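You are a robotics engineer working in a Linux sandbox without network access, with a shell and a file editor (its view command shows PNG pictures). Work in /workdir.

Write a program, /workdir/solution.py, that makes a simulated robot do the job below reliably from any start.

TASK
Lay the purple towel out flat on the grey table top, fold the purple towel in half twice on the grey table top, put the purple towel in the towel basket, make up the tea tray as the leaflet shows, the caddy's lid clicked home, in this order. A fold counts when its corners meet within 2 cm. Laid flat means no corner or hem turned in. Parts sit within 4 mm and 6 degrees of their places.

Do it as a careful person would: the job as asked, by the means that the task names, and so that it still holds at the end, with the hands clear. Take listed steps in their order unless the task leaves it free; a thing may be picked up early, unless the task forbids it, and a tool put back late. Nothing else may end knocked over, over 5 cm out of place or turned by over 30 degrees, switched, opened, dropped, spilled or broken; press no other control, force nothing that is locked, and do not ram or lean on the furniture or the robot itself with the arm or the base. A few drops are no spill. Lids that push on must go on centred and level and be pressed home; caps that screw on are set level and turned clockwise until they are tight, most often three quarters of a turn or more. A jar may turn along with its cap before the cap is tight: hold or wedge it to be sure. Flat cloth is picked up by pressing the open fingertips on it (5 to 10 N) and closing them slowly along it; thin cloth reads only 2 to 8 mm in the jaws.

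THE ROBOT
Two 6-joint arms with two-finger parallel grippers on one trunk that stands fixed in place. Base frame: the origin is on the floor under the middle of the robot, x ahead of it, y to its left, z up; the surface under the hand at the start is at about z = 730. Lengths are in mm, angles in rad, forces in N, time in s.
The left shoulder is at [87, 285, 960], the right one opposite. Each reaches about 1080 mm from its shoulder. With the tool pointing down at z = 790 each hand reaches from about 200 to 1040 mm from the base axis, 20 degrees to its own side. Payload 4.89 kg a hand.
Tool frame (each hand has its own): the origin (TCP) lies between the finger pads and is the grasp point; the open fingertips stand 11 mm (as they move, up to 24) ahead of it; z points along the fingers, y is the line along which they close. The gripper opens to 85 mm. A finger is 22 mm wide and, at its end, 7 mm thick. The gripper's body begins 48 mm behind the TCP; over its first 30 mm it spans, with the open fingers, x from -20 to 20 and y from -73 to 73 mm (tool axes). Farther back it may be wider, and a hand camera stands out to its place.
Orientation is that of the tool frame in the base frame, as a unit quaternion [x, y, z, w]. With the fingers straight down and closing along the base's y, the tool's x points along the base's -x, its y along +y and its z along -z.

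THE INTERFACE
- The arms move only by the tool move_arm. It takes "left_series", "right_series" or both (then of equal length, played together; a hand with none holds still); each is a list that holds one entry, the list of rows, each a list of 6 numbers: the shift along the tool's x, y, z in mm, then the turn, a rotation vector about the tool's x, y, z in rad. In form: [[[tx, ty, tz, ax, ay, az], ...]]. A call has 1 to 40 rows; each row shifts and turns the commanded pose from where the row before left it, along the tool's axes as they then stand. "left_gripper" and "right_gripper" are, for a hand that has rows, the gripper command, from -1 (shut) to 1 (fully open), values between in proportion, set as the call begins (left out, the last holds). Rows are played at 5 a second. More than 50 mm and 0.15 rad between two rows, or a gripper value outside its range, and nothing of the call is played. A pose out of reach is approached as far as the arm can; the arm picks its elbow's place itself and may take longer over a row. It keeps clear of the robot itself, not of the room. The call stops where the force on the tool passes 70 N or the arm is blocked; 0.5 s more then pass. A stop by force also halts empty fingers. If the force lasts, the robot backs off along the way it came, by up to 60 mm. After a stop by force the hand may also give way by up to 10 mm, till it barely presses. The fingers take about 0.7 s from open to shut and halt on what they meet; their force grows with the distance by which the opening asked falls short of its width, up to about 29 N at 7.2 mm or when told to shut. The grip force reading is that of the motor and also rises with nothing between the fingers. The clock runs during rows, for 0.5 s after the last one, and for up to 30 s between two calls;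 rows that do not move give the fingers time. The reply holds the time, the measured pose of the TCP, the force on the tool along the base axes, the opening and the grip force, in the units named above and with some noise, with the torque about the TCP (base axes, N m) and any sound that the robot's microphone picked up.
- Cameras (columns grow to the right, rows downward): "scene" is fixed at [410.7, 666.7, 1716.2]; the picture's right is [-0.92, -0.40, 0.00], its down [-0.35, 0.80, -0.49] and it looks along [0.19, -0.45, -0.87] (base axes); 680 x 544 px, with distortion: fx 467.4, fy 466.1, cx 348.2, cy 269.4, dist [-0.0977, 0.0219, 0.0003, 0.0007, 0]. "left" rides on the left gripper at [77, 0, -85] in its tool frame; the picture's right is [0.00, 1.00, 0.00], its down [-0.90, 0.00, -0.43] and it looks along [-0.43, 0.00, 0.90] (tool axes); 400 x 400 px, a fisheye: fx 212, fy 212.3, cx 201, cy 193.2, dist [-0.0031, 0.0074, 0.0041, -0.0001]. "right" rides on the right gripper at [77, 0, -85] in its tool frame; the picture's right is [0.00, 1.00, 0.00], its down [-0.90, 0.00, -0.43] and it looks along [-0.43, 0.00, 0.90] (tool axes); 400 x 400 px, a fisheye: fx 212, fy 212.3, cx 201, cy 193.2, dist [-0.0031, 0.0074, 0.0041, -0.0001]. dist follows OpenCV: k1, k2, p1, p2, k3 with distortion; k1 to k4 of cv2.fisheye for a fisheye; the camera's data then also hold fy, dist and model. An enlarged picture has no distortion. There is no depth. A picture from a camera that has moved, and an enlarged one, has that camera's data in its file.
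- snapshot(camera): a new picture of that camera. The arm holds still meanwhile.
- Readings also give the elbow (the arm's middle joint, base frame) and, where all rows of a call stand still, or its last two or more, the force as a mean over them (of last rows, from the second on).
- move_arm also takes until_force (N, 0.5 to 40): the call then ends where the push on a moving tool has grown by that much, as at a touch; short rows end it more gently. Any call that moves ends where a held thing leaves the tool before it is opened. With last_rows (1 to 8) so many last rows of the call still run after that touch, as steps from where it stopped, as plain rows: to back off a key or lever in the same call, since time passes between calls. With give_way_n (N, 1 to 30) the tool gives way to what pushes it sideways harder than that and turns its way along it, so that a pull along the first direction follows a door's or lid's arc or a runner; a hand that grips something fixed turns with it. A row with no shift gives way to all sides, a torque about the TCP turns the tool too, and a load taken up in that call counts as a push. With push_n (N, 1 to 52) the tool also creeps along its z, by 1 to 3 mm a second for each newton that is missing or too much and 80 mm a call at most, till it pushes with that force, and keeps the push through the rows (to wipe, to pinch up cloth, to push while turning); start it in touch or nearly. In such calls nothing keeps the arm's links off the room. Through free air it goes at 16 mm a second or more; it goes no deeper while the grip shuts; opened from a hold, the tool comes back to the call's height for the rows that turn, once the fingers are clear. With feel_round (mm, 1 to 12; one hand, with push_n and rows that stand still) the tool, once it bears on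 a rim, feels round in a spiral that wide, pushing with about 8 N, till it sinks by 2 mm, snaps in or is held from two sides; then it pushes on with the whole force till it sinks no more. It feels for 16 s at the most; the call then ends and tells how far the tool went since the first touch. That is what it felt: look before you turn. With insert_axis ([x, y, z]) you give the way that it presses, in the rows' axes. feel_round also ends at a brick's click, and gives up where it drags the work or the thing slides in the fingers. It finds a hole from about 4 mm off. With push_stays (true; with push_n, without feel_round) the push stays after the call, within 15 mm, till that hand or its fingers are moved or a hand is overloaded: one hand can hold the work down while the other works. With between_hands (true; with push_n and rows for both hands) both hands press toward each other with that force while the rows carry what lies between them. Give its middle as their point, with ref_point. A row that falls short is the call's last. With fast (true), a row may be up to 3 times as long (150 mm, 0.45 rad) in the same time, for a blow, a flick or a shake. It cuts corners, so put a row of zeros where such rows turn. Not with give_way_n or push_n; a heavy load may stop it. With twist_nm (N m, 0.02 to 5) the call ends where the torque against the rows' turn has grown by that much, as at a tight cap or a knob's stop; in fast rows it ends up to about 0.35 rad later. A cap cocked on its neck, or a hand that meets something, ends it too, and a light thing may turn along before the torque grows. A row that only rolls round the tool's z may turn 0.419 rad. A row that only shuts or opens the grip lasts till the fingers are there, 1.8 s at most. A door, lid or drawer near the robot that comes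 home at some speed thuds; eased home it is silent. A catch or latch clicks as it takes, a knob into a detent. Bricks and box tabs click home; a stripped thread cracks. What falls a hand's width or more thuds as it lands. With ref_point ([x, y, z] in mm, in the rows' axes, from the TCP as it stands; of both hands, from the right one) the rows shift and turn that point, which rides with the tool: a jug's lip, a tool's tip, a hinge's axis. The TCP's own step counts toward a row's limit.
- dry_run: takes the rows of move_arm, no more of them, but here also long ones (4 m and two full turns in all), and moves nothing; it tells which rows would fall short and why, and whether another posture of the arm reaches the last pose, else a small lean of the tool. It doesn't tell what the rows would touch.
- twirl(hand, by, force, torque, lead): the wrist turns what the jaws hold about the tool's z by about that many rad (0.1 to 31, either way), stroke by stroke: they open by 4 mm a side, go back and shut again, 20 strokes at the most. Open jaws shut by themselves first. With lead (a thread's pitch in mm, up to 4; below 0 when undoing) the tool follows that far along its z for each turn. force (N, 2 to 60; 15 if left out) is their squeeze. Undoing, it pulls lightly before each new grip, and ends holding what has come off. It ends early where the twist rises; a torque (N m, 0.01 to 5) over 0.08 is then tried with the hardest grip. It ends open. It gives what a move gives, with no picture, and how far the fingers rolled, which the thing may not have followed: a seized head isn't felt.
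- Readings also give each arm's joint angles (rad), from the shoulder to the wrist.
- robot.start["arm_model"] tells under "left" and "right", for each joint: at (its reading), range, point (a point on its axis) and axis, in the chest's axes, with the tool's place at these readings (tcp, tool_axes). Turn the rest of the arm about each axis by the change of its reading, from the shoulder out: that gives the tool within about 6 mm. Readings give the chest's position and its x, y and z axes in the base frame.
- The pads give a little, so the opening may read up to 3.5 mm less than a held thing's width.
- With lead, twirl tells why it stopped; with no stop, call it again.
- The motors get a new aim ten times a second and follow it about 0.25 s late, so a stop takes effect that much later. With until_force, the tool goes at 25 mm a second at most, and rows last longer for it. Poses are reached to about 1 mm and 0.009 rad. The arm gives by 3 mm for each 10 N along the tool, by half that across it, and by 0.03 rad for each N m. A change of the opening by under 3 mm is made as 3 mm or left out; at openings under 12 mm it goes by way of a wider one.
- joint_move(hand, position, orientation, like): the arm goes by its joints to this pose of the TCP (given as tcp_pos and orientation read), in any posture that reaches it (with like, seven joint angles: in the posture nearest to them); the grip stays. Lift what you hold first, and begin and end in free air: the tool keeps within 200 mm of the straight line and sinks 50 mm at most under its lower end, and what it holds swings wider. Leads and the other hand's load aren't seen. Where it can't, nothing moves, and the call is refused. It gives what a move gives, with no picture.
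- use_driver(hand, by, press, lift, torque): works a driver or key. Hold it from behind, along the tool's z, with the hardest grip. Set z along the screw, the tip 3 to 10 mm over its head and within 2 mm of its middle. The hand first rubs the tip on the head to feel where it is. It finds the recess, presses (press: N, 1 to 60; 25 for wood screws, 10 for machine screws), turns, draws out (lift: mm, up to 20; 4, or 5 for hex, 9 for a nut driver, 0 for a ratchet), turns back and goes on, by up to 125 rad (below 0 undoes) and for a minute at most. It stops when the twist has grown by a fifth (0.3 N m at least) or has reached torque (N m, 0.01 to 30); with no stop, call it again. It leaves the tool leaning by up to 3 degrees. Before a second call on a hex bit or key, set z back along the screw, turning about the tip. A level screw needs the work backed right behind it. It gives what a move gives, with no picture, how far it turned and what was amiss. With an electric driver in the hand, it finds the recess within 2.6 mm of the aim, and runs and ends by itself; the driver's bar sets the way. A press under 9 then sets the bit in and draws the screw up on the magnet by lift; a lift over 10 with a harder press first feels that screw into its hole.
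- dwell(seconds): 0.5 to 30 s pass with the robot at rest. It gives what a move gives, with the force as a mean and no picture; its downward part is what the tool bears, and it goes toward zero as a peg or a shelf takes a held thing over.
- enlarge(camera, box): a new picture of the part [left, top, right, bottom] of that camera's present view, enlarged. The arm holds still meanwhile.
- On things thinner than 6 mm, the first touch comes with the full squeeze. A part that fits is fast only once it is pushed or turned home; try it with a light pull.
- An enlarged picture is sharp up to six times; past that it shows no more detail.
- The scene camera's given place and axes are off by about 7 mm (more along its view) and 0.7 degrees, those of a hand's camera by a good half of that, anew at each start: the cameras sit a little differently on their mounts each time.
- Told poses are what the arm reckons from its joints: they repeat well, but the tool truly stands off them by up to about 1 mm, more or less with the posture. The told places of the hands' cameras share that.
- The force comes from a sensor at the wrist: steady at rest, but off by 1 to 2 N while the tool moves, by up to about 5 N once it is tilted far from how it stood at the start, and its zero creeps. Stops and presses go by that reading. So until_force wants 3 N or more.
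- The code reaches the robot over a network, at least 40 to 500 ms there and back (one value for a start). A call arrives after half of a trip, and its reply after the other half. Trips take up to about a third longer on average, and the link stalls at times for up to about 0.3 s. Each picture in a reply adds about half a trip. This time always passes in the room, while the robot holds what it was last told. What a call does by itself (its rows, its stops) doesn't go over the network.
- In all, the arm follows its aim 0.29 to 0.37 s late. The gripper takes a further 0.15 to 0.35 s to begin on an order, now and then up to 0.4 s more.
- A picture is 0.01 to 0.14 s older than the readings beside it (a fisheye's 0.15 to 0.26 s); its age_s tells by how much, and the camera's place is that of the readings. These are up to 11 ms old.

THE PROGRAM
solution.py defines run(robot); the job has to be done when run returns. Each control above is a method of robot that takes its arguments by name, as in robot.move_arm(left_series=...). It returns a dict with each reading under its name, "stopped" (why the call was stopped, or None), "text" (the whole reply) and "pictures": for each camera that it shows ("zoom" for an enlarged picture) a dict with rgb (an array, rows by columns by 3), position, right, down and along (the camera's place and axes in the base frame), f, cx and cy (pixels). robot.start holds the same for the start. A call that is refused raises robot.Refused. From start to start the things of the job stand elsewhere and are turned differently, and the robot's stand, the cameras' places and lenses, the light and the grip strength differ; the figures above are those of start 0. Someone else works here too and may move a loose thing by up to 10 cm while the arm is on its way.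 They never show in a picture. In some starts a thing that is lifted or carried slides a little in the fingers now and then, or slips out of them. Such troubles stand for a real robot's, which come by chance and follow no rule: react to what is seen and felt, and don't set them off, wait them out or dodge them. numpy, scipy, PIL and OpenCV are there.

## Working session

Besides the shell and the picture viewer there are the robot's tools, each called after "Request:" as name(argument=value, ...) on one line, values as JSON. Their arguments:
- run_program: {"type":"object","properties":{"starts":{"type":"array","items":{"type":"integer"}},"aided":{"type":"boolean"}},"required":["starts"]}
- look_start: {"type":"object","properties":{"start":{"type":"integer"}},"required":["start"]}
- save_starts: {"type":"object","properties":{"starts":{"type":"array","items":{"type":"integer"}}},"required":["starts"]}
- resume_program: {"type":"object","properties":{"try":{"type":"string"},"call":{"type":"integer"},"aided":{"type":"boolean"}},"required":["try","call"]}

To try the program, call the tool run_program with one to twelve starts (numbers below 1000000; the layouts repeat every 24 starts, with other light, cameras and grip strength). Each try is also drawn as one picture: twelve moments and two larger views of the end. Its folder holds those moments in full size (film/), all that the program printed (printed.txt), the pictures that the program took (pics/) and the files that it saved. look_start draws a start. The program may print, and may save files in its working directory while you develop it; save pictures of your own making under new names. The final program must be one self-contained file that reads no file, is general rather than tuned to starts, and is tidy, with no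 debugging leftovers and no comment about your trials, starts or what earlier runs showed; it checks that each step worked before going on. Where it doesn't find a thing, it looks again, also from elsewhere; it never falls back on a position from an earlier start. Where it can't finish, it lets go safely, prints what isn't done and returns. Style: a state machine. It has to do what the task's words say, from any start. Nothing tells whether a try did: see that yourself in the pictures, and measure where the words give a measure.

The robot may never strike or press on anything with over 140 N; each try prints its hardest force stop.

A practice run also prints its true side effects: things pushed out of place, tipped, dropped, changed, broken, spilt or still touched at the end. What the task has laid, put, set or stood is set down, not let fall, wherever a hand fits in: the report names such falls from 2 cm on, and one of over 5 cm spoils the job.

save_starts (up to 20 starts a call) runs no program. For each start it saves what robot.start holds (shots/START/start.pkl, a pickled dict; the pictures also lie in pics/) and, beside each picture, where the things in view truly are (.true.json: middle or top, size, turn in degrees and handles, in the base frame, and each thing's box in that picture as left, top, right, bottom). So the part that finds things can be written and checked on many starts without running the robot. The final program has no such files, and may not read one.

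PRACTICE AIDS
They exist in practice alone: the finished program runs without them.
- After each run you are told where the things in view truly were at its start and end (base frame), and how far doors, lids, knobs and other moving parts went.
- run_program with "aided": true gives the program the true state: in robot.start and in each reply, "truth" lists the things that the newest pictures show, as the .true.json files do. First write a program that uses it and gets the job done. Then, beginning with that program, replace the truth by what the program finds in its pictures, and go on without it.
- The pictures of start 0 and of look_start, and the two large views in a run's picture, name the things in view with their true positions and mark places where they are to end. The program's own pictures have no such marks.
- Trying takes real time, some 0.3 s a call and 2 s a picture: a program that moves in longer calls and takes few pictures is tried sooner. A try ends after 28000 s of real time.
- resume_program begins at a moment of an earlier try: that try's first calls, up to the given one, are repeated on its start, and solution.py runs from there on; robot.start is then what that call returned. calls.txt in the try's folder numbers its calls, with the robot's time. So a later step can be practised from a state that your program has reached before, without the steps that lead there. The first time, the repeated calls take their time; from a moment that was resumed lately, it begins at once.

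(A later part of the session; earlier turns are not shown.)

```bash
cd /workdir && cat src/g_job.py src/dev.py exp/t2.py exp/asm.py
```

```text
# ----------------------------------------------------------------------- job

class Job:
    """The state machine: each state does one step, checks it and names the next state."""

    def __init__(self, robot):
        self.rig, self.world = Rig(robot), World()
        self.surveyor = Surveyor(self.rig, self.world)
        self.planner = Planner(self.rig, self.world)
        self.mover = Mover(self.rig, self.world)
        self.towel = Towel(self.rig, self.world)
        self.tray_shift = 0.0

    def choose_folding_place(self):
        """Where the towel will lie flat, and how far the tray has to make room for it."""
        world, half = self.world, np.full(2, TOWEL_SIDE / 2)
        x = world.front + Towel.NEAR_HEM + half[0]
        tray, basket = wall_discs(world.tray, TRAY_HALF, 20), wall_discs(world.basket, BASKET_HALF, 28)
        away = np.sign(world.tray[1] - world.basket[1])
        choices = []
        for shift, y in product(away * np.arange(0, 200, 10), np.arange(world.right + 200, world.left - 200, 5)):
            zone = np.array([x, y])
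            spare = min(box_gap(tray[:, :2] + [0, shift], zone, 0, half).min() - 22,
                        box_gap(basket, zone, 0, half).min() - 42)
            if spare > -12 and all(self.rig.arms[side].reaches(np.array([x + half[0], y + sign * half[1], 760, 0, 0, 0]))
                                  for side, sign in zip(SIDES, (1, -1))):
                crowd = sum(box_gap(part.place, zone, 0, half) < 78 for part in world.loose_parts())
                choices.append((100 * (shift != 0) + abs(shift) + 12 * crowd - 3 * min(spare, 12) - 10 * min(spare, 0), y, shift))
        if not choices:
            raise Trouble("there is no room to spread the towel")
        _, y, shift = min(choices)
        return np.array([x, y]), shift

    def keep_out(self, shift):
        """How far points are from what the towel and the sliding tray need."""
        world = self.world

        def gap(points):
            gaps = [box_gap(points, self.towel.zone, 0, np.full(2, TOWEL_SIDE / 2)) - 48,
                    -depth_inside(world.towel, points[:, :2]) - 35]
            if shift:
                gaps += [box_gap(points, world.tray[:2] + [0, shift * share], world.tray[3], TRAY_HALF) - margin
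                         for share, margin in ((0.5, 12), (1, 12))]
                gaps.append(np.linalg.norm(points[:, :2] - world.tray[:2] - [0, shift + np.sign(shift) * 120], axis=1) - 60)
            return np.min(gaps, 0)
        return gap

    def make_room(self):
        self.towel.look(self.towel.middle(), 8)
        self.towel.zone, shift = self.choose_folding_place()
        NOTE("zone", self.towel.zone, shift)
        gap = self.keep_out(shift)
        while True:
            in_the_way = [part for part in self.world.loose_parts() if (gap(part.discs()) < part.discs()[:, 2]).any()]
            if not in_the_way:
                break
            moves = (self.planner.to_spot(part, lambda points: gap(points) - 8)
                     for part in sorted(in_the_way, key=lambda part: -part.place[1]))
            move = next(filter(None, moves), None)
            if move is None:
                raise Trouble(f"the {in_the_way[0].kind} cannot be moved out of the towel's way")
            NOTE("park", move.part.kind, move.part.place, move.side, move.grasp.at(move.part.place), move.target)
            self.mover.park(move)
        if shift:
            self.surveyor.measure("tray")
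            self.mover.slide_tray(shift)
            self.tray_shift += shift
            self.surveyor.measure("tray")


# ======================= DEV ONLY =======================
import json, os, pickle, time, sys
def start_no():
    try: return int(os.getcwd().split('start')[-1])
    except Exception: return 0
LOG=open('log.txt','a') if 'runs' in os.getcwd() else sys.stdout
def log(*a):
    np.set_printoptions(precision=1,suppress=True,linewidth=200)
    print(*a,file=LOG,flush=True)
class Spy:
    """wraps robot: logs calls, keeps truth"""
    def __init__(s,robot):
        s.robot=robot; s.start=robot.start; s.Refused=robot.Refused; s.truth={}; s.n=0; s.note(robot.start); s.t0=time.time()
    def note(s,r):
        L=r.get('truth') or []
        for n in {t['name'] for t in L}:
            new=[t for t in L if t['name']==n]
            if n=='celadon cup' and len(new)==1 and n in s.truth:
                old=sorted(s.truth[n],key=lambda t:distance(t['centre'],new[0]['centre']))
                if len(old)==2: new=new+old[1:]
                elif distance(old[0]['centre'],new[0]['centre'])>50: new=new+old
            s.truth[n]=new
    def __getattr__(s,name):
        f=getattr(s.robot,name)
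        def g(**k):
            r=f(**k); s.n+=1; s.note(r); s.last=r
            if name=='move_arm':
                for h in SIDES:
                    if h+'_series' in k:
                        p=pose_from(r[h+'_tcp_pos'],Rotation.from_quat(r[h+'_orientation']).as_matrix())
                        log(f"   #{s.n} {r['clock']} {h[0]} {np.round(p,1).tolist()} F{r[h+'_contact_force']} w{r[h+'_grip_width']} g{r[h+'_grip_force']} j{r[h+'_joint angles'][6]*57.3:.0f}",{a:b for a,b in k.items() if not a.endswith(('series','gripper'))} or '',(r['stopped'] or '')[:90],[l[:200] for l in r['text'].split('\n') if not l.startswith(('left','right','chest','clock','stopped'))] or '')
            else: log(f'   #{s.n} {name} {k}')
            return r
        return g
def keep(name,view,**extra):
    with open(name+'.pkl','wb') as f: pickle.dump(dict(picture={k:v for k,v in view.picture.items() if k!='rgb'},png=cv2.imencode('.png',view.rgb)[1],**extra),f)
def NOTE(*a): log('  *',*[round(float(x),2) if isinstance(x,(float,np.floating)) else x for x in a])
NAMES={'teapot':'clay teapot','strainer':'tea strainer','teapot lid':'clay teapot lid','caddy':'copper caddy','inner lid':'inner caddy lid','outer lid':'outer caddy lid','cup':'celadon cup','sweet':'wrapped sweet','tray':'lacquer tea tray','basket':'towel basket'}
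def true_place(spy,kind,near):
    L=spy.truth.get(NAMES[kind])
    if not L: return None
    t=min(L,key=lambda t:distance(t['centre'],near)); c=np.array(t['centre'][:2],float)
    if kind=='teapot': c-=turned([-10,-21.5],t['yaw'])
    return np.array([*c,t['foot_top_z'][0],t['yaw'],t['tilt']])
KN=[0]
def KEEP(view,outline): KN[0]+=1; keep(f'towel{KN[0]}',view,outline=outline,grey=view.grey,position=view.position,axes=view.axes)
TUNES={}
def TUNE(k,v): return TUNES.get(k,v)
def towel_truth(spy,label):
    t=spy.truth['purple towel'][0]; k=np.array(t['own_corners']); log('TOWEL',label,k.astype(int).tolist(),t['lies_open'],t['top_z']); return k
def world_errors(spy,world):
    for kind,p in [('tray',world.tray),('basket',world.basket)]+[(q.kind,q.place) for q in world.parts]:
        t=true_place(spy,kind,p)
        if t is not None: log('  err',kind,p,t[:2]-p[:2],round(wrap(t[3]-p[3],90 if kind=='basket' else 360),1) if kind in('tray','basket','teapot','sweet') else '')
def dump_state(job,name='state.pkl'):
    w=job.world; d={k:v for k,v in vars(w).items() if k!='parts'}
    d['parts']=[(p.kind,p.place,None if p.step is None else [i for i,s in enumerate(LEAFLET) if s is p.step][0]) for p in w.parts]
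    pickle.dump((d,job.rig.mounts,job.rig.greys,job.towel.zone,job.tray_shift),open(name,'wb'))
def load_state(job,state):
    d,job.rig.mounts,job.rig.greys,job.towel.zone,job.tray_shift=state
    vars(job.world).update(d); job.world.parts=[Part(k,np.array(p),None if i is None else LEAFLET[i]) for k,p,i in d['parts']]
    job.rig.arms['right'].right_limit=job.world.right+30; job.surveyor.calibrated=set(SIDES)
import traceback
def spread_of(k): return max(distance(a,b) for a in k for b in k)
def rel(spy,label):
    t=spy.truth['purple towel'][0]; k=np.array(t['own_corners']); o=k[np.argmin(k[:,2])] if 0 else k[0]
    log('CORNERS',label,'spread %.0f'%spread_of(k),k[0].astype(int).tolist(),(k[1:]-k[0]).astype(int).tolist(),t['lies_open'],t['top_z']); return k
def peek(spy,label):
    spy.enlarge(camera='scene',box=[0,0,680,544]); return rel(spy,label)
def stow(job,spy,k,edge,along,lean):
    rig,T,w=job.rig,job.towel,job.world; a=rig.arms['right']
    away,left=corner_axes(k); L=140
    if edge=='near': point,out=k[0]-left*along,-away
    if edge=='left': point,out=k[0]+away*along,left
    if edge=='far': point,out=k[3]-left*along,away
    if edge=='right': point,out=k[1]+away*along,-left
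    if edge=='corner': point,out,L=k[0]-unit(left-away)*8,unit(left-away),190
    T.pinch_hem('right',point,out,56,20,15,(38,22,0)); log('width',rig.width('right'))
    yaw=rig.pose('right')[3]; sign=np.sign(heading(yaw+90)@out); rel_yaw=yaw-bearing(out)
    def arc(hem,out,z,n=7):
        return [tip_pose(at_height(hem-out*L*(1-np.cos(t)),z+L*np.sin(t)),0,bearing(out)+rel_yaw,0,sign*(-10+(lean+10)*min(t/1.0,1))) for t in np.linspace(0,np.pi/2,n)]
    up=[tip_pose(at_height(point-out*(40+0.1*h),738+h),0,yaw,0,sign*(-20+(lean+20)*min(h/90,1))) for h in (15,45,90,L+70)]
    log('reach',[a.reaches(p) for p in up])
    rig.go('right',*up,speed=100,wait=2); peek(spy,'hanging')
    outs=[heading(w.basket[3]+90*q+(45 if edge=='corner' else 0)) for q in range(4)]
    o=max(outs,key=lambda o:o@unit(w.basket[:2]-a.base[:2]))
    down=arc(w.basket[:2]+o*(L/2-12),o,748)[::-1]; down=[shifted(p,at_height(-o*10*(1-i/6),0.)) for i,p in enumerate(down)]; down.insert(0,with_height(down[0],up[-1][2]))
    log('reach',[a.reaches(p) for p in down])
    rig.go('right',down[0],speed=130,wait=4)
    rig.go('right',*down[1:],speed=80,wait=2); peek(spy,'landed')
    T.let_go(34); T.look(w.basket[:2],20); rel(spy,'FINAL')
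V=[('near',75,50),('near',45,50),('near',60,0),('corner',0,50),('corner',0,0),('far',75,50),('right',75,50),('right',75,0),('near',75,25),('near',30,50),('near',28,0),('far',75,0)]
def run(robot):
    spy=Spy(robot); job=Job(spy); w=job.world; T=job.towel; v=V[start_no()//24%len(V)]; log('VARIANT',v)
    try:
        log('missing',job.surveyor.survey(),w.front,w.left)
        try: job.make_room()
        except Trouble as e:
            log('TROUBLE',e); job.rig.travel({s:with_height(job.rig.pose(s),950) for s in SIDES}); job.surveyor.survey(); job.make_room()
        o=T.look(T.middle(),8); towel_truth(spy,'heap')
        T.spread(o); o=T.look(T.zone,5); towel_truth(spy,'flat'); k=T.flat_corners(o); log('corners',k.round().tolist())
        T.fold_first(k); o=T.look(T.zone-[70,0],10); towel_truth(spy,'fold1'); k=rectangle_corners(o); log('corners',k.round().tolist(),side_lengths(k)); dump_state(job)
        T.fold_second(k); o=T.look(T.zone+[-70,70],14); rel(spy,'fold2'); k=rectangle_corners(o); log('corners',k.round().tolist(),side_lengths(k))
        stow(job,spy,k,*v)
    except Exception as e: log(traceback.format_exc())
    log('real',time.time()-spy.t0)
def R2(a): a=np.radians(a); return np.array([[np.cos(a),-np.sin(a)],[np.sin(a),np.cos(a)]])
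def tr(b,name,near=None):
    r=b.r.snapshot(camera='left'); L=[t for t in r['truth'] if t['name']==name]
    if not L: r=b.r.snapshot(camera='right'); L=[t for t in r['truth'] if t['name']==name]
    if not L: print('not seen',name); return None
    if near is not None: L.sort(key=lambda t:np.hypot(*(np.array(t['centre'][:2])-near[:2])))
    t=L[0]; print('   TRUE',name,t['centre'],'yaw',t['yaw'],'tilt',t['tilt'],t['foot_top_z']); return t
def pick(b,h,xy,ztip,w,yaw,wo=None,Z=900,lean=0):
    R=tool(yaw,lean); wo=wo or min(85,w+18)
    tip=np.array([xy[0],xy[1],ztip]); P=tip-R[:,2]*ahead(w)
    b.go(h,[P[0],P[1],Z],R,grip=wo,quiet=True)
    b.go(h,P+[0,0,15],R,quiet=True); b.go(h,P,R,step=8,hold=1,quiet=True)
    r=b.go(h,grip=0,hold=4)
    r=b.go(h,[P[0],P[1],Z],R,hold=3)
    print('   moment',r[h+'_moment'])
    return P
def profile(b,h,yaw):
    o='right' if h=='left' else 'left'; sg=1 if h=='left' else -1
    b.path({h:[([650,100*sg,920],tool(yaw))]},quiet=True)
    R=Rz(np.radians(90*sg))@tool(0,70)
    b.cam_to(o,[650,-130*sg,890],R,hold=2,quiet=True,grip=85)
    p=b.snap(o); b.zoom_at(o,p,[650,100*sg,880],75)
```

View /workdir/start0/pics/000_scene.png

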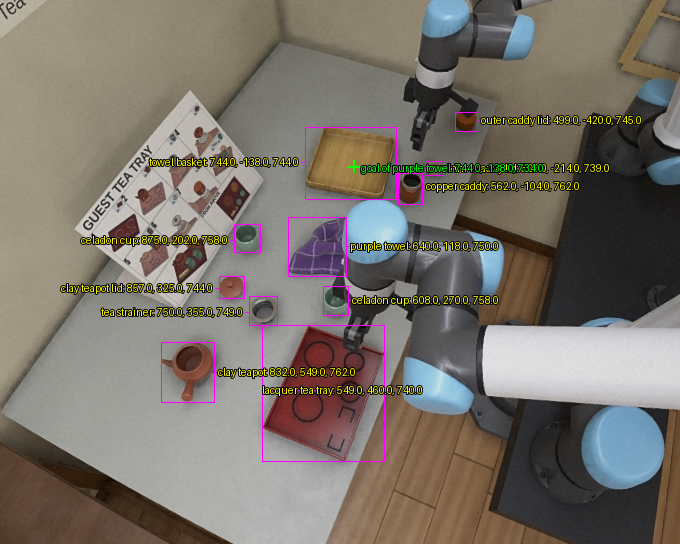

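```bash
cd /workdir && cat tmp/p2.py; ls runs | tail -40 | tr '\n' ' '; grep -rn -i "snap\|click" runs/023*/printed.txt runs/023*/log.txt 2>/dev/null | grep -v snapshot | cut -c1-300 | head; grep -h -i "sound\|heard\|thud" runs/03*/log.txt | cut -c1-330 | head -5; grep -h "real" runs/03*/log.txt | head -20 | tr '\n' ' '
```

```text
import sys; sys.path.insert(0,'/workdir')
from p1 import *
def sim(n,verbose=False):
    j=make(n); w=j.world
    if w.basket is None: w.basket=np.array([882,-326,730,-91.]) if n==4 else None
    if w.basket is None: print(n,'no basket'); return
    t0=time.time(); out=[]
    j.towel.zone,shift=j.choose_folding_place(); gap=j.keep_out(shift)
    out.append(f'zone{j.towel.zone[1]:.0f} sh{shift}')
    def do(m,tag):
        out.append(f"{tag}:{m.part.kind[:7]}/{m.side[0]}"+(f"l{m.grasp.pose[4]:.0f}" if m.grasp.pose[4] else '')+(f"r{m.grasp.pose[5]:.0f}" if m.grasp.pose[5] else ''))
        m.part.place=m.target.copy()
    for it in range(12):
        way=[p for p in w.loose_parts() if (gap(p.discs())<p.discs()[:,2]).any()]
        if not way: break
        m=next(filter(None,(j.planner.to_spot(p,lambda q:gap(q)-8) for p in sorted(way,key=lambda p:-p.place[1]))),None)
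        if m is None: out.append('STUCK '+str([(p.kind,p.place[:2].round()) for p in way])); break
        do(m,'P')
    w.towel=None; t1=time.time()
    for st in LEAFLET:
        c=[p for p in w.loose_parts() if p.kind==st.kind]
        if not c: out.append('missing '+st.kind); continue
        seat=w.seat(st)
        m=next(filter(None,(j.planner.to_seat(p,seat) for p in c)),None)
        if m is None:
            m=next(filter(None,(j.planner.to_spot(p,seat=seat) for p in c)),None)
            if m is None: out.append('FAIL '+st.kind+str(c[0].place.round())); c[0].place=seat; c[0].step=st; continue
            do(m,'R'); m=j.planner.to_seat(m.part,seat)
        m.part.place=m.target.copy(); m.part.step=st
        if m.side!='left': out.append('S:'+st.kind+'/r')
    print(n,' '.join(out),f'cpu {t1-t0:.1f} {time.time()-t1:.1f}',flush=True)
    return j
if __name__=='__main__':
    for n in map(int,sys.argv[1:]): sim(n)
024_start27 024_start28 024_start29 024_start30 024_start31 024_start32 024_start33 024_start34 024_start35 025_start24 026_start24 027_start25 027_start26 027_start27 027_start28 027_start29 027_start30 027_start31 027_start32 027_start33 027_start34 027_start35 027_start36 028_start0 029_start36 030_start0 031_start300 032_start588 033_start1020 033_start1044 033_start1068 033_start1092 033_start1116 033_start1140 033_start876 033_start900 033_start924 033_start948 033_start972 033_start996 runs/023_start0/printed.txt:55:[232.1 5.4s] left aim [593.7 395.8 825.4] at [593.8, 395.7, 823.3] F [-2.7, 0.4, 22.7] w 56.7 gf 28.9 stop - ['heard: snap']
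real 131.30307483673096 real 568.0921766757965 real 918.8801386356354 real 983.9903743267059 real 988.6562788486481 real 923.1431696414948 real 979.7679631710052 real 508.68000388145447 real 547.1328680515289 real 536.834125995636 real 1000.3910863399506 real 485.2543377876282 real 1127.027249097824 real 1072.6861140727997 
```

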